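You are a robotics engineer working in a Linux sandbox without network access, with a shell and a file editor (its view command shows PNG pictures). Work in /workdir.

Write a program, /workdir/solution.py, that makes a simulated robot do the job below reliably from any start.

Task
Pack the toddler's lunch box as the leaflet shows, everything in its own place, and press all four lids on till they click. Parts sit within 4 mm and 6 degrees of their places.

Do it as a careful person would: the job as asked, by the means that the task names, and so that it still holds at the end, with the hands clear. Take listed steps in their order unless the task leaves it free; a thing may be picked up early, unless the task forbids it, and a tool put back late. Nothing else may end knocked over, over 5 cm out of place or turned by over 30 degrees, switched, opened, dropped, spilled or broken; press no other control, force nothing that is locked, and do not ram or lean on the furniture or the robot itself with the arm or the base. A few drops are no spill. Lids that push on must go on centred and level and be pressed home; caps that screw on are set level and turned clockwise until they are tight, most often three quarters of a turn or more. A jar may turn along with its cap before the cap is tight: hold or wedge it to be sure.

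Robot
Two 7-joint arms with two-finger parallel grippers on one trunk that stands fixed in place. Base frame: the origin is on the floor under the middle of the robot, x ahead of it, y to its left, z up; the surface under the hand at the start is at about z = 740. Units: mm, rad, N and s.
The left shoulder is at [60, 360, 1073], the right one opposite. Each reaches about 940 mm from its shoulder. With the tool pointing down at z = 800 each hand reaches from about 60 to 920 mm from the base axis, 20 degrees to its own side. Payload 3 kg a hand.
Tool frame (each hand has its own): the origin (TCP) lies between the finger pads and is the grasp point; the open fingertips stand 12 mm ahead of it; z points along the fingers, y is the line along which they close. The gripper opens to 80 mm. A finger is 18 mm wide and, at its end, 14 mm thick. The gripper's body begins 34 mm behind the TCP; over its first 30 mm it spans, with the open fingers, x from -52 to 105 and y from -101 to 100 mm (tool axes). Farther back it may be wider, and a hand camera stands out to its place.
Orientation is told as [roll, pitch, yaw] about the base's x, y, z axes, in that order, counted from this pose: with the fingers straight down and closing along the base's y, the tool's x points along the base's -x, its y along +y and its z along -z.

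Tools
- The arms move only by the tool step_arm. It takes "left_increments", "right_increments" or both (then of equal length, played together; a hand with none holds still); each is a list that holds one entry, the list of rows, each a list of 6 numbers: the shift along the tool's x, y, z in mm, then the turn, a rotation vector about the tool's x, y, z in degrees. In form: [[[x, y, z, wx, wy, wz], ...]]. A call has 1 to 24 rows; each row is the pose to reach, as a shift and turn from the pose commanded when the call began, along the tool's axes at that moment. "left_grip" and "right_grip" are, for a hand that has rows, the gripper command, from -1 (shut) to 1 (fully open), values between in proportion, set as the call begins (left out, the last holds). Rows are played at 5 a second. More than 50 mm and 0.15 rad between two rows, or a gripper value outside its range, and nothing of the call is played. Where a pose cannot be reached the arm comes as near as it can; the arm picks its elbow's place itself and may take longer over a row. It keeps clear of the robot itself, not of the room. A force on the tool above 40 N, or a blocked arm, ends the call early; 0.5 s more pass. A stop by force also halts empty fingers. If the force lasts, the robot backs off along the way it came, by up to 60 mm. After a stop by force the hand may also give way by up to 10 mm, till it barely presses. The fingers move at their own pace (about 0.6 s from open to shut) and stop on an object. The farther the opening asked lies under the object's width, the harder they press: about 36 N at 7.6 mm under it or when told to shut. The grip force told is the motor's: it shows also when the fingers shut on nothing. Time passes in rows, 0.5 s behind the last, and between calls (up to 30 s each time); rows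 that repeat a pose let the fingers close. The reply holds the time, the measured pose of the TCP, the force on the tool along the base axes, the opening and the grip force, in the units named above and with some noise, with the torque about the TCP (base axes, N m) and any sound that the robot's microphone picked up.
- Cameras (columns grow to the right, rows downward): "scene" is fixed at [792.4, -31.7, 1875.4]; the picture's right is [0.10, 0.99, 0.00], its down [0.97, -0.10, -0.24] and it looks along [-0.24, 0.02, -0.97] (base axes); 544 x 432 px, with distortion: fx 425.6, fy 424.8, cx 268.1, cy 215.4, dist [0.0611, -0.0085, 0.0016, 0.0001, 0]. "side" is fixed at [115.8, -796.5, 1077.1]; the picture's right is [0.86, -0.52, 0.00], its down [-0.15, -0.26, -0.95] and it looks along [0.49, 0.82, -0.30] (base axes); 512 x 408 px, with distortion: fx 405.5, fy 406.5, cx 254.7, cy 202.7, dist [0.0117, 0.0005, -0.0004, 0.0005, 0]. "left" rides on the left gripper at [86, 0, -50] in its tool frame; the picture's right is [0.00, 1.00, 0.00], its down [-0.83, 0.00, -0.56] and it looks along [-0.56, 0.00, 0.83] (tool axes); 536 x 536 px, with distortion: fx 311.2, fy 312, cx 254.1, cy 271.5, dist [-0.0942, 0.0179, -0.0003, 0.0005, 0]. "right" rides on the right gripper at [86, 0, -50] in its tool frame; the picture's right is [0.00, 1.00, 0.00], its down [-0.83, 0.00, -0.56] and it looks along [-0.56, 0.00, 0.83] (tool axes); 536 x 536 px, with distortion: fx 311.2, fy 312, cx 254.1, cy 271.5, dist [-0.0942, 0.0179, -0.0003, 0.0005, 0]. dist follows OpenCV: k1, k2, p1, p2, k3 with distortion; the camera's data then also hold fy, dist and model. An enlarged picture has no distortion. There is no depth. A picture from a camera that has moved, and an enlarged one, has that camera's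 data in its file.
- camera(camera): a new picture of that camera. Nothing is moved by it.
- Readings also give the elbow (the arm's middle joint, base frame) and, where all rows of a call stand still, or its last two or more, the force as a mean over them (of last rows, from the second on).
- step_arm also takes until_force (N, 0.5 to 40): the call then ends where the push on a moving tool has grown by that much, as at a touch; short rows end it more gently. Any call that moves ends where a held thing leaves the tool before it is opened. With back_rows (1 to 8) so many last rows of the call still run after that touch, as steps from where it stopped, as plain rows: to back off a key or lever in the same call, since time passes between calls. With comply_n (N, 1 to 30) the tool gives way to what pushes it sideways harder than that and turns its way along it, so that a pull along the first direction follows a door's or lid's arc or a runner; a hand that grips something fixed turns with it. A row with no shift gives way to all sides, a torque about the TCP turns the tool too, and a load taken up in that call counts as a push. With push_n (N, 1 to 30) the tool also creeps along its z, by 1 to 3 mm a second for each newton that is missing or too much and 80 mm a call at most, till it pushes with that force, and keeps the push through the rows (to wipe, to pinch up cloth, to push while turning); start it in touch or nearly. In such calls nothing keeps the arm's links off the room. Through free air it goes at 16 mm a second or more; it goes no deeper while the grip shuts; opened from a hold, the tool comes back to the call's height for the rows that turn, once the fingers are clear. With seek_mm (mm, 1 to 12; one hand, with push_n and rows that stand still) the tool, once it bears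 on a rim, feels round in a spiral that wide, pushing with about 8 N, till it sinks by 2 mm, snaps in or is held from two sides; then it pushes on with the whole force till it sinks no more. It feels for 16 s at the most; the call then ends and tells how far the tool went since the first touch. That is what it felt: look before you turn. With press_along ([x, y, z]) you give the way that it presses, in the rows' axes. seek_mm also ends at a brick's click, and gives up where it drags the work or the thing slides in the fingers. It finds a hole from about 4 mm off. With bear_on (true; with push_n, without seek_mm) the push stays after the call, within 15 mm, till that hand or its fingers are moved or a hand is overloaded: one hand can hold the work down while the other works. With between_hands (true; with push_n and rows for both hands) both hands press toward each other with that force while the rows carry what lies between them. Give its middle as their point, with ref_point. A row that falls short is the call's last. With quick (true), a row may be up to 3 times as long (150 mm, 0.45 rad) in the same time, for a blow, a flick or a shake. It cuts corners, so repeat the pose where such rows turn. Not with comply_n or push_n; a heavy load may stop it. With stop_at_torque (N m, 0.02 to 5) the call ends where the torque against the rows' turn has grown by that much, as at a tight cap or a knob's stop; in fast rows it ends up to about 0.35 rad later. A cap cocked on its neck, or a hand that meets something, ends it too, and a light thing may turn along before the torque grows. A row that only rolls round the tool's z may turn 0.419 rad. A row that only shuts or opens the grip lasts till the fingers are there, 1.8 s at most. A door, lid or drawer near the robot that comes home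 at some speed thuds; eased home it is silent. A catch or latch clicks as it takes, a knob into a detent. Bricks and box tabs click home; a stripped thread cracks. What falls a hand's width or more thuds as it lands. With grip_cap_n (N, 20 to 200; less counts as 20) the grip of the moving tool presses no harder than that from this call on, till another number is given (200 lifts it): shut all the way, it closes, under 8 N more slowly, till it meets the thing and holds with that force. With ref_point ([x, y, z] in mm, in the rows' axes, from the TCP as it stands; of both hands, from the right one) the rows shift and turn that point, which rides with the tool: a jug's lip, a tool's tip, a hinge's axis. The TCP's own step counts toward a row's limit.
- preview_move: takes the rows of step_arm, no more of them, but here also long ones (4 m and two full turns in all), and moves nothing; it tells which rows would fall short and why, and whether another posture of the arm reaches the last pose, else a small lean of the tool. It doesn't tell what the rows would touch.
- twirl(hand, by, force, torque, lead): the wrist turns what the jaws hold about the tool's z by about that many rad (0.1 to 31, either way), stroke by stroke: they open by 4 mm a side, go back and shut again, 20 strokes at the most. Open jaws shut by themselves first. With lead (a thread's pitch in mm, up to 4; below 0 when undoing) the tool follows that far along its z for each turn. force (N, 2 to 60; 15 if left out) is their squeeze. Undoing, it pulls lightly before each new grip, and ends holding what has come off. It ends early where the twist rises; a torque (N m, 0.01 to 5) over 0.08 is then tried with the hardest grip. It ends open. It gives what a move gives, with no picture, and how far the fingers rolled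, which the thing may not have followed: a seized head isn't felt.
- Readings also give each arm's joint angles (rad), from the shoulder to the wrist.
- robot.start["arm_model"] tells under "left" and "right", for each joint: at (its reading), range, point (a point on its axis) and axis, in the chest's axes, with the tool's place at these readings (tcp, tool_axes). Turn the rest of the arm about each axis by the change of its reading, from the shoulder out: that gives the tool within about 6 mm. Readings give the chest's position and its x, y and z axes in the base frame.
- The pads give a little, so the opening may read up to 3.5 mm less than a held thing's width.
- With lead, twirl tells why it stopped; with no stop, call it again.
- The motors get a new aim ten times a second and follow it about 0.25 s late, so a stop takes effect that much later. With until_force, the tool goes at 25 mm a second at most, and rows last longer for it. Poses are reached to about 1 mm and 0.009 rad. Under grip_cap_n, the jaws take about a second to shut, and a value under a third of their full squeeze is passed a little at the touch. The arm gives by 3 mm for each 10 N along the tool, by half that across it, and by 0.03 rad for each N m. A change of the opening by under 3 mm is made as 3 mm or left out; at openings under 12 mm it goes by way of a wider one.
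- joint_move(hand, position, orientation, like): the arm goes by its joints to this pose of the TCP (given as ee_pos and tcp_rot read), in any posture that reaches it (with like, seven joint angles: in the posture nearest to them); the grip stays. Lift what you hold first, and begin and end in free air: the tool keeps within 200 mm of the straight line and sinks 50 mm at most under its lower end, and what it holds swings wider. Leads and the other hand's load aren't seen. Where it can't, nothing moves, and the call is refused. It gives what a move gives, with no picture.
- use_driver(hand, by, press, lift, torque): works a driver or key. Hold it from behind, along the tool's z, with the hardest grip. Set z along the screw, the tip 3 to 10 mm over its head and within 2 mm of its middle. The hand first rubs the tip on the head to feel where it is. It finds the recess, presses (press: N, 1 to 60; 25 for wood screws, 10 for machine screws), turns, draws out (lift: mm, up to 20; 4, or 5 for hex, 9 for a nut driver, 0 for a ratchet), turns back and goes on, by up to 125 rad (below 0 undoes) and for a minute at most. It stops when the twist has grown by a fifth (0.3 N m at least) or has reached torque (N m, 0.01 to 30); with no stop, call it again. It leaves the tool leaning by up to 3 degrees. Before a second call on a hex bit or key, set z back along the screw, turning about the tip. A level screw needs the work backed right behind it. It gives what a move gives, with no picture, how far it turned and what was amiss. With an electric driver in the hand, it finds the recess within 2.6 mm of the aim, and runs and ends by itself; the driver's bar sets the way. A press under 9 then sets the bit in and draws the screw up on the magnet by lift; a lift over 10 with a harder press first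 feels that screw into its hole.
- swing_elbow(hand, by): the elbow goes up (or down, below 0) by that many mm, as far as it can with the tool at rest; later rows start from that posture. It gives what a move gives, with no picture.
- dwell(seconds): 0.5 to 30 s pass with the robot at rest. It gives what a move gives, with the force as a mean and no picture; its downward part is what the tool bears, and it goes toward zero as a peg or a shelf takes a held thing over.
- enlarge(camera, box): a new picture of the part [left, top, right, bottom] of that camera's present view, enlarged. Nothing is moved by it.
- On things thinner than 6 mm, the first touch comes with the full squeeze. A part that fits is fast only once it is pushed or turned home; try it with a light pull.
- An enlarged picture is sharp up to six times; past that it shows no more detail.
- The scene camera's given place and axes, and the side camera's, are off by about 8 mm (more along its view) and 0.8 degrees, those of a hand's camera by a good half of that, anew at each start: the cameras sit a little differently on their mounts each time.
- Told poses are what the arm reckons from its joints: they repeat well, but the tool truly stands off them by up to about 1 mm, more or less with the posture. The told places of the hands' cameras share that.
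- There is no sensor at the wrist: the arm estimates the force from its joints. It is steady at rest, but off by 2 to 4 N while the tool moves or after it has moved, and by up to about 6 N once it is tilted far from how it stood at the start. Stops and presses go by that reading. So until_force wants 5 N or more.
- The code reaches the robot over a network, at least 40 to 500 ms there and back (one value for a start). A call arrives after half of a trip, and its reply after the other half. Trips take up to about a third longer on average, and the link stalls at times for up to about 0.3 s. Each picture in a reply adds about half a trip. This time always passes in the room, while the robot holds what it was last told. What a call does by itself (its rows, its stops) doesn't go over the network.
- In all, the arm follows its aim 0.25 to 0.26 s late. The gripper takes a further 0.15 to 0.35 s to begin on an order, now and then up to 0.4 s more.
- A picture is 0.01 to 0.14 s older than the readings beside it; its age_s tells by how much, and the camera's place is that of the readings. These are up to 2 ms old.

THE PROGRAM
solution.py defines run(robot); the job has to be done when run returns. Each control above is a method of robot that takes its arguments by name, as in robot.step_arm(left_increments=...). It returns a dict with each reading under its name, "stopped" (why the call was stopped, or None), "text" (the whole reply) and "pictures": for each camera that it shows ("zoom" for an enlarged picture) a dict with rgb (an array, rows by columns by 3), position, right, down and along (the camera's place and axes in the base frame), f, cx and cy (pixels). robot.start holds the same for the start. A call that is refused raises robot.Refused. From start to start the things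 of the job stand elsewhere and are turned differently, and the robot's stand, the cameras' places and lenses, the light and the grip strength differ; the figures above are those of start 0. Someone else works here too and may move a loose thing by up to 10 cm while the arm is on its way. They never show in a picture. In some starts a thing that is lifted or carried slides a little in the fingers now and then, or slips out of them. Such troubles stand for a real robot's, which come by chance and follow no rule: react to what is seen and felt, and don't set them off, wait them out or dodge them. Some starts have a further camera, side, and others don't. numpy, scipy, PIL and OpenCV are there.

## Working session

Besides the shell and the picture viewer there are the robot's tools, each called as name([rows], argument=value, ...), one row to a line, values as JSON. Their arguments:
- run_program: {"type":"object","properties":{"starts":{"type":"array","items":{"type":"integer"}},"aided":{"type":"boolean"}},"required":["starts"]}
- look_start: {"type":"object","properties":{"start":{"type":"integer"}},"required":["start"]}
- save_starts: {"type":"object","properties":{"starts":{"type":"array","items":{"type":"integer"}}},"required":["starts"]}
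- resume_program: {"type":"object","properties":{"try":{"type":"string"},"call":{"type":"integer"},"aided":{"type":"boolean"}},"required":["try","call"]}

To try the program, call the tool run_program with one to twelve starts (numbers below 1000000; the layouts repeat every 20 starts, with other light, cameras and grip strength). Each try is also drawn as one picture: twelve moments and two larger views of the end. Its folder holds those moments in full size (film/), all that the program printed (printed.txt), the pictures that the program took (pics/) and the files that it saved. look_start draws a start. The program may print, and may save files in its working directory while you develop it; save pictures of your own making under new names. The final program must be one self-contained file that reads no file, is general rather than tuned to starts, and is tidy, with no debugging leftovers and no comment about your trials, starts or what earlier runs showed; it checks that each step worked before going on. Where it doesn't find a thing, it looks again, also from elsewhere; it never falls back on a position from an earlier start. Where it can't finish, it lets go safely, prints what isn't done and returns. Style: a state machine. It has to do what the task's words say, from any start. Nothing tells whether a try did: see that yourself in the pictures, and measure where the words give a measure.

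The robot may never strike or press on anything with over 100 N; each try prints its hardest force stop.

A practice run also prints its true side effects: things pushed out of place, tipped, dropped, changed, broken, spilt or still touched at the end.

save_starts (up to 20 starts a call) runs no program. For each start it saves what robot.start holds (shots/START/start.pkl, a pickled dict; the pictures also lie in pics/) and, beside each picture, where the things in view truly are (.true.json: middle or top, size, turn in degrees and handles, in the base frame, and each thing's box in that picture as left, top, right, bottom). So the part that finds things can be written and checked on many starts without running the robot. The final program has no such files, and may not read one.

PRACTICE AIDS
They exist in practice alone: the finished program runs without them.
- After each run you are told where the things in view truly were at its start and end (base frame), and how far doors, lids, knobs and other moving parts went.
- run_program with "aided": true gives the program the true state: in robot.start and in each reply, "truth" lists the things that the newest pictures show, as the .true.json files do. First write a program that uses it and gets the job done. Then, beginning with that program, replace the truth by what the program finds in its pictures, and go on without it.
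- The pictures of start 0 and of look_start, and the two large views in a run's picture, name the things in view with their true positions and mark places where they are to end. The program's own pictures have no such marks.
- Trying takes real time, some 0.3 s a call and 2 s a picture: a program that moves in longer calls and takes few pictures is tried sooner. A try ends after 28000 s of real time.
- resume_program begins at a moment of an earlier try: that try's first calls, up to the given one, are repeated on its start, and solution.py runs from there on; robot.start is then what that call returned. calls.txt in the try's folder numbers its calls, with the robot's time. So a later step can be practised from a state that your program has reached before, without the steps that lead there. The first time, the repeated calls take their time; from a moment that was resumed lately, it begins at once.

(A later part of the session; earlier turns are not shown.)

```bash
cd /workdir; cat src/e_plan.py
```

```text
# ----------------------------------------------------------------------------- planning

def surface(solids, spacing):
    """Points spread over the faces of blocks."""
    points = []
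    for solid in solids:
        low, high = solid.min(0), solid.max(0)
        axes = [np.linspace(a, b, int(np.ceil((b - a) / spacing)) + 1) for a, b in zip(low, high)]
        grid = np.stack(np.meshgrid(*axes), -1).reshape(-1, 3)
        points.append(grid[np.any((grid == low) | (grid == high), axis=1)])
    return np.vstack(points)


CAMERA = pose((86, 0, -50), turn((0, -34 * DEG, 0)))
BODY = np.vstack([surface([block((-29, 29), (-100, 100), (-56, -35)), block((-51, -30), (-45, 45), (-80, -58))], 11.0),
                  apply(CAMERA, surface([block((-12, 12), (-12, 12), (-18, 0))], 9.0))])
WRIST = surface([block((-33, 33), (-100, 100), (-105, -60)), block((-60, 60), (-60, 60), (-260, -110))], 30.0)


@lru_cache
def finger_points(opening):
    return surface(hand_blocks(opening)[1:], 4.8)


class Terrain:
    """The height of all that stands on the table, widened by three margins."""

    TIGHT, EASY, WIDE = 2, 5, 8

    def __init__(self, things, least=0.0):
        self.origin = WORK_AREA[0]
        heights = np.zeros(np.diff(WORK_AREA, axis=0)[0].astype(int), np.float32)
        solids = [apply(thing.frame, solid) for thing in things for solid in thing.kind.solids]
        for solid in sorted(solids, key=lambda solid: solid[:, 2].max()):
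            corners = ((solid[:, 1::-1] - self.origin[::-1]) * 16).astype(np.int32)
            cv2.fillConvexPoly(heights, cv2.convexHull(corners), float(solid[:, 2].max() - TABLE), shift=4)
        heights = np.maximum(heights, least)
        self.heights = {margin: cv2.dilate(heights, disc(margin)) for margin in (0, self.TIGHT, self.EASY, self.WIDE)}

    def under(self, points, margin):
        heights = self.heights[margin]
        cells = np.clip(np.rint(points[:, :2] - self.origin).astype(int), 0, np.array(heights.shape) - 1)
        return TABLE + heights[cells[:, 0], cells[:, 1]]

    def room(self, frame, points, margin):
        """How far points of a frame could sink before they touch."""
        placed = apply(frame, points)
        return (placed[:, 2] - self.under(placed, margin)).min()

    def hand_room(self, frame, opening, margin=TIGHT):
        return min(self.room(frame, finger_points(round(opening)), margin), self.room(frame, BODY, self.WIDE) - 1.5,
                   self.room(frame, WRIST, self.WIDE) - 10)


@dataclass
class Hold:
    """How the jaws take a kind of thing: they close along its y."""
    height: float               # of the TCP over its foot
    width: float
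    squeeze: float              # the opening asked
    offsets: tuple = (0,)       # along its length
    rolls: tuple = (0,)         # leans and
    skews: tuple = (0,)         # turns of the hand, in degrees, that it follows when the jaws shut
    soft: bool = False
    thin: bool = False          # whether the fingertips have to feel for what it lies on
    bite: float = 1.6           # how deep the fingertips are set on its top to drag it

    @property
    def release(self):
        return max(self.width + 6, 14)


ROLLS = (0, -3, 3, -6, 6, -9, 9, -12, 12, -16, 16, -20, 20)
HOLDS = {
    LONG_DIVIDER: Hold(26, 4, 0, (0, -15, 15, -55, 55), ROLLS),
    SHORT_DIVIDER: Hold(26, 4, 0, (-19, 19, 0), ROLLS),
    ORANGE_POT: Hold(39, 50, 42), GREEN_POT: Hold(39, 50, 42), PURPLE_POT: Hold(39, 50, 42),
    POT_LID: Hold(16.5, 57, 49), SANDWICH: Hold(24, 50, 47.4, (0, -8, 8), ROLLS[:5], soft=True, bite=0.7),
    RICE_CAKE: Hold(17, 50, 45.3, soft=True, bite=2.0),
    MUFFIN: Hold(31, 50, 45, skews=(0, -8, 8, -16, 16), soft=True, bite=4.0),
    FORK: Hold(18, 16, 10, (-16, -2, -34), ROLLS), SPOON: Hold(18, 16, 10, (-16, -2, -34), ROLLS),
    ICE_PACK: Hold(46, 20, 13, (0, -18, 18, -34, 34, -47, 47), ROLLS), COVER: Hold(36, 14, 0, (0, -15, 15), ROLLS[:5]),
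    BOX: Hold(RIM, 3, 0, bite=6.0),
}
FLAT_HOLDS = {
    ICE_PACK: Hold(33, 45.6, 38, (-44, 44, 0), ROLLS[:5]),
    LONG_DIVIDER: Hold(29.8, 36, 29, (-85, 85), thin=True), SHORT_DIVIDER: Hold(29.8, 36, 29, (-52, 52), thin=True),
}


def hold_of(kind, grasp):
    return FLAT_HOLDS[kind] if kind in FLAT_HOLDS and abs(grasp[2, 1]) > 0.7 else HOLDS[kind]


@dataclass
class Option:
    """One way to take a thing or to put it down."""
    cost: float
    tool: np.ndarray
    opening: float = 0.0        # of the jaws on their way down
    fall: float = 0.0           # how far the tool stays above where it would be with more room


@dataclass
class Plan:
    cost: float
    arm: Arm
    thing: Thing
    grasp: np.ndarray           # the tool in the thing's frame
    pick: Option
    place: Option
    spot: np.ndarray = None     # where the thing is put down or handed over on its way, if it is
    onward: "Plan" = None       # of the hand that takes it over

    @property
    def hold(self):
        return hold_of(self.thing.kind, self.grasp)

    def adapt_pick(self, terrain):
        """Brings the pick up to date; returns whether it is still much the same."""
        old, self.pick = self.pick, best_pick(self.arm, self.thing, self.grasp, terrain, self.pick.tool)
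        return (self.pick.cost < old.cost + 20 and gap(self.pick.tool, old.tool) < 12
                and angle_between(self.pick.tool, old.tool) < 20 * DEG)

    def set_aside(self, grasp, things, arms):
        """Changes the plan to putting the held thing down, where it came from or at a free spot."""
        kind, terrain = self.thing.kind, Terrain(things)
        spots = free_slots(things) if kind in DIVIDERS else free_spots(self.thing, things, terrain, arms)
        if not self.thing.perched and tilt_of(self.thing.frame) < 3 * DEG:
            spots.insert(0, self.thing.frame)
        for spot in spots:
            place = best_place(self.arm, kind, equals(kind, spot), grasp, terrain, self.arm.pose)
            if place.cost < np.inf and place.fall < 4 and (self.spot is None or gap(spot, self.spot) > 50):
                self.grasp, self.place, self.spot = grasp, place, spot
                return


@dataclass
class Drag:
    """The fingertips on a thing's top take it to a goal, as the tool goes from start to end."""
    arm: Arm
    goal: np.ndarray
    start: np.ndarray
    end: np.ndarray
    opening: float
    bite: float


def spins(kind):
    count = kind.symmetry or 24
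    return [level(0, 0, 0, 2 * np.pi * k / count) for k in range(count)]


def grasps(kind, roll=0.0):
    """The tool frames in which a thing that is rolled over by so much can be held, with what each costs."""
    side = rolled(np.eye(4), kind, -roll)
    hold = hold_of(kind, side)
    for offset, flip in product(hold.offsets, (0, np.pi) if kind.symmetry == 1 or roll else (0,)):
        for pitch in range(-88, 89, 8) if kind.symmetry == 0 and len(kind.landings) > 1 else range(-48, 49, 8):
            pads = side @ level(offset, 0, hold.height - 6, flip) @ pose(rotation=turn((0, pitch * DEG, 0)))
            lift = 6 + min(abs(pitch), 40) / 25
            yield pads @ pose((0, 0, lift)) @ DOWN, 0.1 * abs(offset - hold.offsets[0]) + 0.1 * abs(pitch)


def aligned(thing):
    """A thing's frame; a round one is turned so that its y is level."""
    if thing.kind.symmetry:
        return thing.frame
    return thing.frame @ level(0, 0, 0, np.arctan2(thing.frame[2, 1], thing.frame[2, 0]) if tilt_of(thing.frame) > 0.03
                               else -yaw_of(thing.frame))


def strain(arm, frame, like=None):
    """What an arm's posture costs, more if it is unlike a given one; infinite where it does not reach."""
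    outward = np.cos(np.arctan2(frame[1, 2], frame[0, 2]) - arm.bearing(frame[:3, 3]))
    if not arm.reaches(frame) or tilt_of(frame @ DOWN) > (70 if outward > 0.85 else 51) * DEG:
        return np.inf
    if like is not None:
        return strain(arm, frame) + 0.4 * angle_between(frame, like) / DEG
    twist, reserve = abs(arm.twist(frame)) / DEG, arm.reserve(frame)
    return (0.3 * tilt_of(frame @ DOWN) / DEG + 0.02 * twist + 0.2 * max(twist - 125, 0) + 0.3 * max(12 - reserve, 0)
            + 0.6 * max(8 - arm.wrist_bend(frame) / DEG, 0) + 0.02 * max(-arm.side * frame[1, 3] - 100, 0))


def best_pick(arm, thing, grasp, terrain, like=None):
    """The best tool pose from which the shutting jaws bring a thing into this grasp."""
    hold, frame, options = hold_of(thing.kind, grasp), aligned(thing), []
    for spin in spins(thing.kind):
        exact = frame @ spin @ grasp
        if abs(exact[2, 1]) < 0.45 and exact[2, 2] < -0.3 and arm.reserve(exact) > -70:
            for roll, skew in product(hold.rolls, hold.skews):
                pads = exact @ pose(rotation=turn((roll * DEG, 0, skew * DEG)))
                cost = abs(roll) + 0.15 * roll ** 2 + 1.5 * abs(skew) + 30 * abs(exact[2, 1])
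                options.append(Option(strain(arm, pads, like) + cost, pads))
    spare = np.clip(thing.kind.size[2] + 6 - hold.height, 1.5, 5)
    best = Option(np.inf, frame)
    for option in sorted(options, key=lambda option: option.cost):
        for extra, margin, penalty in ((19, Terrain.EASY, 0), (14, Terrain.TIGHT, 6), (9, Terrain.TIGHT, 16)):
            if option.cost + penalty < best.cost:
                opening = max(hold.width + extra, 14)
                lift = max(1.5 - terrain.hand_room(option.tool, opening, margin), 0)
                if lift < spare and option.cost + penalty + 3 * lift < best.cost:
                    best = Option(option.cost + penalty + 3 * lift, shifted(option.tool, UP * lift), opening, lift)
    return best


def set_down(arm, hold, pads, terrain, like):
    """The lowest that the tool can come towards this pose with room to let go."""
    if not arm.reaches(pads) and not arm.reaches(shifted(pads, UP * 30)):
        return Option(np.inf, pads)
    fall = max(1 - min(terrain.hand_room(pads, opening) for opening in (max(hold.width - 8 * hold.soft, 0), hold.release)), 0)
    pads = shifted(pads, UP * fall)
    return Option(strain(arm, pads, like) + fall, pads, hold.release, fall)


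def best_place(arm, kind, goals, grasp, terrain, like=None):
    """goals are the frames at which the thing may be put, each with its cost."""
    options = []
    for goal, cost in goals:
        options.append(set_down(arm, hold_of(kind, grasp), goal @ grasp, terrain, like))
        options[-1].cost += cost
    return min(options, key=lambda option: option.cost)


def equals(kind, goal):
    return [(goal @ spin, 0.0) for spin in spins(kind)]


def nearest_equal(kind, goal, frame):
    """Of the frames that put a thing at its goal, the one that is turned most like this frame."""
    if not kind.symmetry:
        return level(*goal[:3, 3], yaw_of(frame))
    return min((goal @ spin for spin in spins(kind)), key=lambda equal: angle_between(equal, frame))


def best_drag(arm, thing, goal, terrain):
    """The handiest Drag by this arm, or None. The box is drawn with the fingers astride its leading wall."""
    kind, long = thing.kind, thing.kind.size[0] > 100
    opening, along = 20 if long else 28 if kind in (MUFFIN, *POTS) else 0, -18 if kind in CUTLERY else 0
    if kind is BOX:
        opening, along = 14, np.copysign(84.5, (inverse(thing.frame) @ goal)[0, 3])
    start = raised_to(thing.straightened, goal[2, 3])
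    top = level(*thing.middle[:2], apply(start, kind.hulls[0][0])[:, 2].max(), np.arctan2(start[1, 0], start[0, 0]))
    heading, outward = unit(goal[:3, 3] - start[:3, 3]), np.cross(unit((start[:3, 3] - arm.shoulder) * (1, 1, 0)), UP)
    for lean in np.arange(0, 50, 8) * DEG:
        options = []
        for yaw, aside in product((90, 270), (0, -4, 4)) if long else product(range(0, 360, 15), (0,)):
            hand = tool((0, 0, 0), yaw_of(top) + yaw * DEG, lean * outward)
            fingers = apply(hand, finger_points(opening))
            tips = fingers[fingers[:, 2] < fingers[:, 2].min() + 0.5].mean(0)
            hand = shifted(hand, apply(top, (along, aside, 0)) - tips)
            ends = hand, goal @ inverse(start) @ hand
            cost = strain(arm, ends[0], arm.pose) + strain(arm, ends[1]) + abs(aside)
            if cost < np.inf and min(terrain.hand_room(end, opening, 0) for end in ends) > 2:
                cramped = min(terrain.hand_room(end, opening) for end in ends) < 2
                rocking = abs(hand[:3, 0] @ heading) * (kind is MUFFIN)     # unless a finger is ahead and one behind
                options.append((cost + 100 * cramped + 150 * rocking, Drag(arm, goal, *ends, opening, HOLDS[kind].bite)))
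        if options:
            return min(options, key=lambda option: option[0])[1]
    return None


def clearing(arms, things, thing, ground):
    """The shortest Drag that brings a thing to where a hand can take it without leaving the ground, or None."""
    kind, terrain = thing.kind, Terrain([other for other in things if other is not thing])
    foot, on_edge = rolled(thing.frame, kind, -thing.roll), kind is ICE_PACK and not thing.roll
    slides = tilt_of(foot) < 5 * DEG and kind not in POTS and (kind not in DIVIDERS or thing.roll)
    plain = [grasp for grasp, _ in grasps(kind, thing.roll)
             if tilt_of(thing.straightened @ grasp @ DOWN) < (1 if on_edge else 25) * DEG]
    for distance, heading in product(range(20, 141, 20), range(0, 360, 180 if on_edge else 30) if slides else ()):
        along = turn((0, 0, yaw_of(foot) + heading * DEG))[:, 0]
        way = [shifted(thing.frame, along * reach) for reach in range(10, distance + 1, 10)]
        if (covers(ground, apply(way[-1], kind.middle), -12)
                and all(terrain.room(frame, skin(kind), 0) > -1.5 for frame in way)
                and any(best_pick(arm, Thing(kind, way[-2]), grasp, terrain).cost < 25 for arm, grasp in product(arms, plain))):
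            for drag in filter(None, (best_drag(arm, thing, way[-1], terrain) for arm in arms)):
                return drag
    return None


def giving_way(arms, things, thing):
    """The Drag that takes the box a little away from a part that it hems in; None if that would not help."""
    def pick_cost(box_frame):
        terrain = Terrain(others + [Thing(BOX, box_frame)])
        return min(best_pick(arm, thing, grasp, terrain).cost for arm in arms for grasp, _ in grasps(thing.kind, thing.roll))

    box = next(other for other in things if other.kind is BOX)
    others = [other for other in things if not covers(box.footprint, other.middle)]
    goal = box.frame @ level(-np.copysign(45, apply(inverse(box.frame), thing.middle)[0]), 0, 0)
    terrain = Terrain(others)
    if (thing in others and terrain.room(goal, skin(BOX), Terrain.TIGHT) > -1.5
            and pick_cost(goal) + 15 < pick_cost(box.frame)):
        return next(filter(None, (best_drag(arm, box, goal, terrain) for arm in arms)), None)
    return None


def free_slots(things):
    """The empty places for a divider in the rack."""
    slots = [rack.frame @ level(0, y, RACK.size[2]) for rack in things if rack.kind is RACK for y in SLOTS]
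    return [slot for slot in slots if all(thing.kind is RACK or gap(thing.frame, slot) > 20 for thing in things)]


def free_spots(thing, others, terrain, arms):
    """Free, level places for a thing among the others, the handiest first."""
    heights = terrain.heights[0][::2, ::2]
    edges = cv2.morphologyEx(heights, cv2.MORPH_GRADIENT, np.ones((3, 3))) > 1
    room = 2 * cv2.distanceTransform(1 - edges.astype(np.uint8), cv2.DIST_L2, 5)
    among = cv2.convexHull(np.vstack([other.footprint for other in others + [thing] if other.kind is not LEAFLET]))
    box = next(other.footprint for other in others if other.kind is BOX)
    needed = np.linalg.norm(thing.kind.size[:2]) / 2 + 8
    rated = []
    for i, j in 10 * np.argwhere(((heights < BOARD.size[2] + 1) & (room > needed))[::10, ::10]):
        place = WORK_AREA[0] + 2 * np.array([i, j])
        if covers(among, place, -45) and not covers(box, place):
            far = max(np.linalg.norm(place - arm.shoulder[:2]) for arm in arms)
            cost = (max(needed + 45 - room[i, j], 0) + 0.25 * max(far - 760, 0)
                    + 0.03 * np.linalg.norm(place - thing.middle[:2]))
            rated.append((cost, np.r_[place, TABLE + heights[i, j]]))
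    chosen = []
    for _, place in sorted(rated, key=lambda entry: entry[0]):
        if len(chosen) < 5 and all(np.linalg.norm(place - other) > 70 for other in chosen):
            chosen.append(place)
    return [level(*place, yaw) for place in chosen for yaw in np.arange(8 if thing.kind.symmetry else 1) * np.pi / 4]


class Planner:
    """Finds the arm and the grasp with which a thing gets to its goal, if need be with a stop on the way."""

    DETOUR = 30.0   # the cost of a stop

    def __init__(self, arms, things, thing, goal):
        self.arms, self.thing, self.kind, self.goals = arms, thing, thing.kind, equals(thing.kind, goal)
        self.others = [other for other in things if other is not thing]
        self.without, terrain = Terrain(self.others), Terrain(things)
        holds = [(arm, grasp, cost + arm.handicap) for arm in arms for grasp, cost in grasps(self.kind)]
        picks = [(arm, grasp, cost, best_pick(arm, thing, grasp, terrain)) for arm, grasp, cost in holds]
        self.picks = sorted((entry for entry in picks if entry[3].cost < np.inf), key=lambda e: e[2] + e[3].cost)[:24]
        straight = [(arm, grasp, cost + best_place(arm, self.kind, self.goals, grasp, self.without).cost)
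                    for arm, grasp, cost in holds if tilt_of(grasp @ DOWN) < 10 * DEG]
        self.straight = sorted(straight, key=lambda entry: entry[2])[:8]

    def towards(self, goals, spot=None):
        places = [best_place(arm, self.kind, goals, grasp, self.without) for arm, grasp, _, _ in self.picks]
        return [Plan(cost + pick.cost + place.cost, arm, self.thing, grasp, pick, place, spot)
                for (arm, grasp, cost, pick), place in zip(self.picks, places) if place.cost < np.inf]

    def stops(self, spot):
        """The frames in which the thing may be put down at a spot, each with its cost."""
        leans = [(0, 0.0)]
        if not self.kind.symmetry and tilt_of(self.thing.frame) > 45 * DEG:
            leans += [(lean * DEG, 1.2 * abs(lean)) for lean in (-24, -12, 12, 24)]
            leans += [(side * tilt_of(self.thing.frame), 70.0) for side in (-1, 1)]
        turns = [np.eye(4)] if self.kind.symmetry else spins(self.kind)
        return [(spot @ spin @ (lying(self.kind.points, (0, lean, 0)) if lean else np.eye(4)), cost)
                for lean, cost in leans for spin in turns]

    def onward(self, spot):
        """What it would cost to go on from a spot with a straight hand."""
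        thing = Thing(self.kind, spot)
        return min([150] + [cost + best_pick(arm, thing, grasp, self.without).cost for arm, grasp, cost in self.straight])

    def best(self):
        plans = [plan for plan in self.towards(self.goals) if plan.place.fall < 62]
        for plan in plans:
            plan.cost += tilt_of(plan.grasp @ DOWN) / DEG
        if self.kind not in DIVIDERS and all(plan.cost > self.straight[0][2] + self.DETOUR for plan in plans):
            for spot in free_spots(self.thing, self.others, self.without, self.arms):
                ways = [plan for plan in self.towards(self.stops(spot), spot) if plan.place.fall < 4]
                if ways:
                    plans.append(min(ways, key=lambda plan: plan.cost))
                    plans[-1].cost += self.DETOUR + self.onward(spot)
        return min(plans, key=lambda plan: plan.cost, default=None)


def righting(arms, things, thing):
    """The Plan for the next move of a long thing that has tumbled, or None.

    It is brought to where there is room, stood on its end, and laid down upright; these moves are rated last to first.
    """
    kind, others = thing.kind, [other for other in things if other is not thing]
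    without = Terrain(others)
    spots = free_spots(thing, others, without, arms)
    holds = [(arm, grasp) for arm in arms for roll in {0, thing.roll} for grasp, _ in grasps(kind, roll)]

    def taking(stop, plans):
        terrain = Terrain(others + [stop])
        picks = [best_pick(plan.arm, stop, plan.grasp, terrain) for plan in plans]
        return min((replace(plan, cost=plan.cost + pick.cost + plan.arm.handicap, pick=pick)
                    for plan, pick in zip(plans, picks) if pick.cost < np.inf), key=lambda plan: plan.cost, default=None)

    plans, best = [], None
    for rotation in (0, 0, 0), (0, -QUARTER, 0), (thing.roll, 0, 0):
        stops = [spot @ lying(kind.points, rotation) for spot in spots]
        onward = [taking(Thing(kind, stop), plans) for stop in stops] if plans else None
        goals = [(stop, 0.0) for stop in stops] if not plans else [(stop, plan.cost) for stop, plan in zip(stops, onward) if plan]
        plans = []
        for arm, grasp in holds if goals else ():
            if tilt_of(stops[0] @ grasp @ DOWN) < 70 * DEG:
                place = best_place(arm, kind, goals, grasp, without)
                if place.cost < np.inf and place.fall < 0.5:
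                    plans.append(Plan(place.cost, arm, thing, grasp, None, place, place.tool @ inverse(grasp)))
        best = taking(thing, plans)
        if best or not plans:
            break
    return best


def passing(arms, things, thing, goal):
    """The Plan for a divider that lies flat, or None.

    One hand lifts it by its edges at one end and holds it aslant for the other, which takes it by its faces.
    The hands keep a hand's thickness apart, with their cameras facing away from each other.
    """
    kind, plans = thing.kind, []
    terrain, without = Terrain(things), Terrain([other for other in things if other is not thing])
    for (giver, taker), (edges, _) in product((arms, arms[::-1]), grasps(kind, thing.roll)):
        end = np.sign(edges[0, 3])
        if end * edges[0, 0] > 0 and end * edges[0, 2] < 0.01:
            faces = level(edges[0, 3] - 94 * end, 0, HOLDS[kind].height, np.pi * (end < 0)) @ DOWN
            pick, place = best_pick(giver, thing, edges, terrain), best_place(taker, kind, equals(kind, goal), faces, without)
            onward = Plan(place.cost, taker, thing, faces, pick, place)
            for x, z, lean in product((540, 620), (1000, 1060), (-50, -40, 40, 50)) if place.fall < 1 else ():
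                meeting = pose((x, 0, z), turn((0, lean * DEG, 0)) @ turn((0, 0, end * giver.side * QUARTER)))
                offer = Option(strain(giver, meeting @ edges) + strain(taker, meeting @ faces), meeting @ edges)
                plans.append(Plan(giver.handicap + pick.cost + offer.cost + place.cost, giver, thing, edges, pick, offer,
                                  meeting, onward))
    return min((plan for plan in plans if plan.cost < np.inf), key=lambda plan: plan.cost, default=None)


@lru_cache
def skin(kind):
    return surface(kind.solids, 7.0) if kind.size[0] > 60 else kind.points


def clear_height(frame, opening, load, terrain):
    """The height of the tool at which it and the points of its load pass well over everything."""
    room = terrain.hand_room(frame, opening, Terrain.WIDE)
    if load is not None:
        sag = 5 + 0.2 * abs(load[:, 0]).max()       # should the load slide and swing in the jaws
        room = min(room, terrain.room(frame, load, Terrain.WIDE) - sag)
    return frame[2, 3] - room + 10


def route(arm, goal, opening, load, terrain):
    """The corners of a low, free way from the hand's pose to the goal, or to just above what is there."""
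    def drawn_in(frame, distance):
        return shifted(frame, distance * unit((arm.shoulder - frame[:3, 3]) * (1, 1, 0)))

    def frames_along(corners):
        return [frame for start, end in zip(corners, corners[1:]) for frame in arm.line(start, end, 14.0)]

    best_cost, best = np.inf, None
    for first, last in sorted(product((0, 70, 150), repeat=2), key=sum):
        if 0.3 * (first + last) + goal[2, 3] < best_cost:
            corners = [arm.pose, drawn_in(arm.pose, first), drawn_in(goal, last), goal]
            height = max(clear_height(frame, opening, load, terrain) for frame in frames_along(corners))
            corners = [raised_to(frame, max(frame[2, 3], height)) for frame in corners]
            cost = (max(height, goal[2, 3]) + 0.3 * (first + last)
                    + 100 * sum(not arm.reaches(frame) for frame in frames_along(corners)))
            if cost < best_cost:
                best_cost, best = cost, corners
    return best + [best[-1], raised_to(goal, max(goal[2, 3], clear_height(goal, opening, load, terrain)))]
```

```bash
cd /workdir; cat src/f_bench.py
```

```text
# ----------------------------------------------------------------------------- the bench

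def around(point, radius):
    return np.clip(point[:2] + np.array([[-radius], [radius]]), *WORK_AREA)


def on_table(frame):
    return level(*frame[:2, 3], TABLE, yaw_of(frame))


class Bench:
    """What is known of the things on the table, and the means to look at them and to move over them."""

    def __init__(self, robot):
        self.robot, self.readings = robot, dict(robot.start)
        self.arms = [Arm(robot, name, self.readings) for name in ("left", "right")]
        self.box, self.loose, self.packed = None, [], []
        self.ground = None      # the outline round where the things stood at first: that much is surely table

    @property
    def things(self):
        return ([self.box] if self.box else []) + self.loose + self.packed

    def missing(self):
        """How many things of each kind are not accounted for."""
        return {kind: kind.count - sum(thing.kind is kind for thing in self.things) for kind in KINDS}

    def screens(self, thing):
        return [other for other in self.things if other is not thing and other.kind not in (BOARD, LEAFLET)
                and gap(other.frame, thing.frame) < 150 + other.kind.size[0] / 2]

    def go(self, arm, goal, opening=None, load=None):
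        """Takes a hand and the points of its load to the goal, or above it, well over all that may stand about."""
        widest = max(arm.opening, opening or 0)
        stop = arm.move(*route(arm, goal, widest, load, Terrain(self.things, RIM)), opening=opening)
        if stop:
            raise Fault(f"the {arm.name} hand was stopped on its way: {stop}")

    def rise(self, arm, load=None):
        """Lifts a hand straight up till it and its load are over all that may stand about."""
        height = clear_height(arm.pose, arm.opening, load, Terrain(self.things, RIM))
        if height > arm.pose[2, 3]:
            arm.move(raised_to(arm.pose, height), step=12)

    def park(self, arm):
        """Takes a hand home; by its joints if the arm is wound too far for a straight way."""
        try:
            if np.linalg.norm(arm.pose[:3, 3] - arm.home[:3, 3]) > 20:
                self.go(arm, arm.home, 80)
        except Fault:
            if arm.wound < 0.9:
                raise
        if arm.wound > 0.45:
            arm.unwind()

    def travel(self, arm, goal, opening):
        """As go for an empty hand, once the other arm is out of the way."""
        self.park(self.arms[arm is self.arms[0]])
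        if arm.wound > 0.9:
            self.park(arm)
        self.go(arm, goal, opening)

    def look(self, arm):
        reply = self.robot.camera(camera=arm.name)
        self.readings.update(reply)
        return View(reply["pictures"][arm.name], arm.pose, arm.opening, arm.mount, arm.balance)

    def tour(self, arm, stations):
        """Views from each of these tool poses."""
        views = []
        for station in stations:
            self.travel(arm, arm.within_reach(station), 80)
            views.append(self.look(arm))
        return views

    def look_down(self, arm, thing, swivel=0.0):
        """A view of a thing from close above, with the hand swivelled by so much from how it stands."""
        yaw = yaw_of(arm.pose @ DOWN) - np.copysign(swivel, arm.twist(arm.pose))
        return self.tour(arm, [tool((*thing.middle[:2], 950), yaw) @ pose((-35, 0, 0))])[0]

    def drag(self, way, firmness):
        """Draws a thing along with the fingertips on its top; returns False if its top stands too high."""
        arm, bite = way.arm, UP * (way.bite + 0.5 * min(firmness, 3))
        self.travel(arm, shifted(way.start, UP * 12), way.opening)
        too_high = (arm.move(shifted(way.start, UP * 12), step=8, until_force=8)
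                    or arm.move(shifted(way.start, UP * 3), step=4, until_force=5))
        if not too_high:
            arm.move(shifted(way.start, -bite), shifted(way.end, -bite), step=1 + gap(way.start, way.end) / 30)
        self.rise(arm)
        return not too_high

    def stations(self, arm, shift=0.0):
        """Tool poses from which an arm's camera covers its half of the table."""
        x = self.box.middle[0] + shift
        return [tool((max(x + dx, 310), y * arm.side, 1080), 0) for dx, y in ((-190, 420), (60, 420), (60, 140), (-190, 140))]

    def sweep(self, shift):
        """Looks over the whole table again for what is missing."""
        views = [view for arm in self.arms for view in self.tour(arm, self.stations(arm, shift))]
        self.loose += discover(self.missing(), views, self.things)

    def circle(self, arm, point):
        """Views of a point from three sides."""
        yaw = arm.bearing(point) - arm.side * 45 * DEG
        return self.tour(arm, [tool((*point[:2], 960), yaw + arm.side * extra * DEG) for extra in (80, 0, -80)])

    def calibrate(self, arm, views, close_views):
        """Finds the colour cast and the true pose of an arm's camera, and with them the box."""
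        arm.balance = table_colour(views)
        for view in views:
            view.rebalance(arm.balance)
        for start in [self.box] + search(BOX, close_views, area=around(self.box.middle, 280)):
            mount, found = calibrate(views, on_table(start.frame))
            if found.score > 0.75:
                arm.mount, self.box.frame = mount, facing(found.frame, close_views)
                return
        raise Fault("the box is not to be made out")

    def move_box(self, frame):
        change, self.box.frame = frame @ inverse(self.box.frame), frame
        for thing in self.packed:
            thing.frame = change @ thing.frame

    def follow_box(self, view, screens=()):
        """Fits the box near where it was; returns whether the view bears it out."""
        prior = close_to(self.box.frame, np.zeros(3), (1, 1, 0.3, 0.001, 0.001, 0.01))
        found = fit(BOX, self.box.frame, [view], prior, (3, 2, 1.5), screens)
        if found.score < 0.6:
            farther = fit(BOX, self.box.frame, [view], prior, (8, 6, 4, 2.5, 1.5), screens)
            found = farther if farther.score > found.score + 0.08 else found
        if found.score > 0.4:
            self.move_box(on_table(found.frame))
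        return found.score > 0.4

    def keep_track(self, view):
        if not self.follow_box(view):
            self.seek_box(view)

    def seek_box(self, view):
        """Finds the box after it has been moved."""
        found = search(BOX, [view], area=around(self.box.middle, 280))
        if not found or found[0].trust < CREDIBLE:
            raise Fault("the box is not to be seen")
        yaw = yaw_of(self.box.frame)
        self.move_box(level(*found[0].frame[:2, 3], TABLE, yaw + wrap(yaw_of(found[0].frame) - yaw, np.pi)))

    def measure(self, thing, views):
        """Fits a thing that sits level in the box; returns how well the views bear it out."""
        prior, screens = close_to(thing.frame, thing.kind.middle, (5, 5, 0.5, 0.005, 0.005, 0.1)), self.screens(thing)
        if thing.kind in (SANDWICH, RICE_CAKE, *CUTLERY):
            views = [view.brightened() for view in views]
            found = fit(crown(thing.kind), thing.frame, views, prior, (8, 5, 4, 3.5), screens)
        else:
            found = fit(thing.kind, thing.frame, views, prior, (8, 5, 3, 2, 1.5), screens)
        if found.score > CREDIBLE:
            thing.frame = raised_to(found.frame, thing.frame[2, 3])
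        return found.score

    def relocate(self, thing, views):
        """Finds a loose thing where it was or, failing that, nearby; returns whether it did."""
        others = [other for other in self.things if other is not thing]
        supports = [other for other in others if other.kind in SUPPORTS]
        reaches = (6, 4, 2.5, 1.5)
        if thing.perched:
            found = fit(thing.kind, thing.frame, views, resting(thing.kind, thing.frame), reaches, self.screens(thing))
        else:
            found = settle(thing.kind, thing.straightened, views, supports, self.screens(thing), reaches)
        if angle_between(thing.frame, thing.straightened) > 3 * DEG:
            prior = resting(thing.kind, thing.frame, 2.0, 0.1)
            leaning = fit(thing.kind, thing.frame, views, prior, reaches, self.screens(thing))
            found = leaning if leaning.score > found.score + 0.03 else found
        if found.score < 0.55 and not thing.overturned:
            nearby = discover({thing.kind: 1}, views, others, around(thing.middle, 120 + thing.kind.size[0] / 2))
            found = max([found] + nearby, key=lambda candidate: candidate.trust)
        if found.score > 0.4:
            thing.frame = found.frame
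        return found.score > 0.4

    def seek_dropped(self, arm, kind, point):
        """The thing of this kind that has landed near a point, or None."""
        views, area = self.circle(arm, point), around(point, 110 + kind.size[0] / 2)
        if covers(self.box.footprint, point, 40):
            self.follow_box(views[1])
        found = tumbled(kind, views, self.things, area)
        for plain in discover({kind: 1}, views, self.things, area):
            if plain.score > found.score - 0.06:
                return plain
        if kind in DIVIDERS and found.overturned:
            found.frame = notched(found, views)
        return found if found.score > CREDIBLE else None

    def peer(self, arm, thing, heading):
        """An enlarged view of a thing, slanting down on it from the side that lies this way."""
        stations = [tool((*thing.middle[:2], 850), heading + np.pi + extra * DEG) @ pose((45, 0, 0)) for extra in (0, 25, -25)]
        self.travel(arm, arm.within_reach(next(filter(arm.reaches, stations), stations[0])), 80)
        view = self.look(arm)
        pixels = view.project(apply(thing.frame, thing.kind.points))[0]
        box = np.clip([pixels.min(0) - 20, pixels.max(0) + 20], 0, view.limit)
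        reply = self.robot.enlarge(camera=arm.name, box=[int(edge) for edge in box.ravel()])
        return View(reply["pictures"]["zoom"], arm.pose, arm.opening, arm.mount, arm.balance)

    def side_up(self, arm, thing):
        """Finds which way up a piece of cutlery lies; from above, its back looks much like its face."""
        along, screens = np.arctan2(thing.frame[1, 0], thing.frame[0, 0]), self.screens(thing)
        views = [self.peer(arm, thing, along + side) for side in (QUARTER, -QUARTER)]
        starts = [rolled(thing.frame, thing.kind, k * QUARTER) for k in range(4)]
        fits = [fit(thing.kind, start, views, resting(thing.kind, start, 3, 0.05), (6, 4, 2.5, 1.5, 1, 0.7), screens)
                for start in starts]
        best = max(fits, key=lambda found: found.score + snugness(found, views, screens) - 0.03 * found.overturned)
        if best.score > CREDIBLE:
            thing.frame = best.frame

    def review(self, thing, view):
        """Notices neighbours of a thing that are no longer where they were."""
        for other in self.screens(thing):
            if other in self.loose and other.kind not in SUPPORTS:
                found = fit(other.kind, other.frame, [view], resting(other.kind, other.frame), (4, 2), self.screens(other))
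                if found.seen > 50 and found.score < 0.25:
                    self.relocate(other, [view])

    def load_in_hand(self, arm, kind, frame, view):
        """Fits a thing that was taken in this frame; it may since have slid down or swung between the pads."""
        shape = gripped(kind, arm.opening)
        pads, jaws = apply(inverse(frame), view.tool[:3, 3]), view.tool[:3, 1]
        ahead = unit(np.cross(jaws, UP))
        axes = np.c_[ahead, jaws, np.cross(ahead, jaws)]
        roll = 0.03 if HOLDS[kind].soft or kind is ICE_PACK else 0.003
        best = fit(shape, frame, [view], close_to(frame, pads, (1, 1, 0.4, roll, 0.005, 0.003), axes), (4, 2.5, 1.5))
        to_beat = best.score + (0.2 if kind is RICE_CAKE else 0.12)
        for slide, swing in ((3, 0), (8, 0), (4, 14), (4, -14), (4, 30), (4, -30)):
            if to_beat < (1 if slide < 4 else 0.7):
                start = moved(frame, np.r_[-slide * axes[:, 2], swing * DEG * jaws], pads)
                prior = close_to(start, pads, (1, 1, 3, max(roll, 0.01), 0.08, 0.01), axes)
                found = fit(shape, start, [view], prior, (10, 7, 4, 2.5, 1.5))
                if found.score > to_beat:
                    best, to_beat = found, found.score + 0.05
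        return best
```

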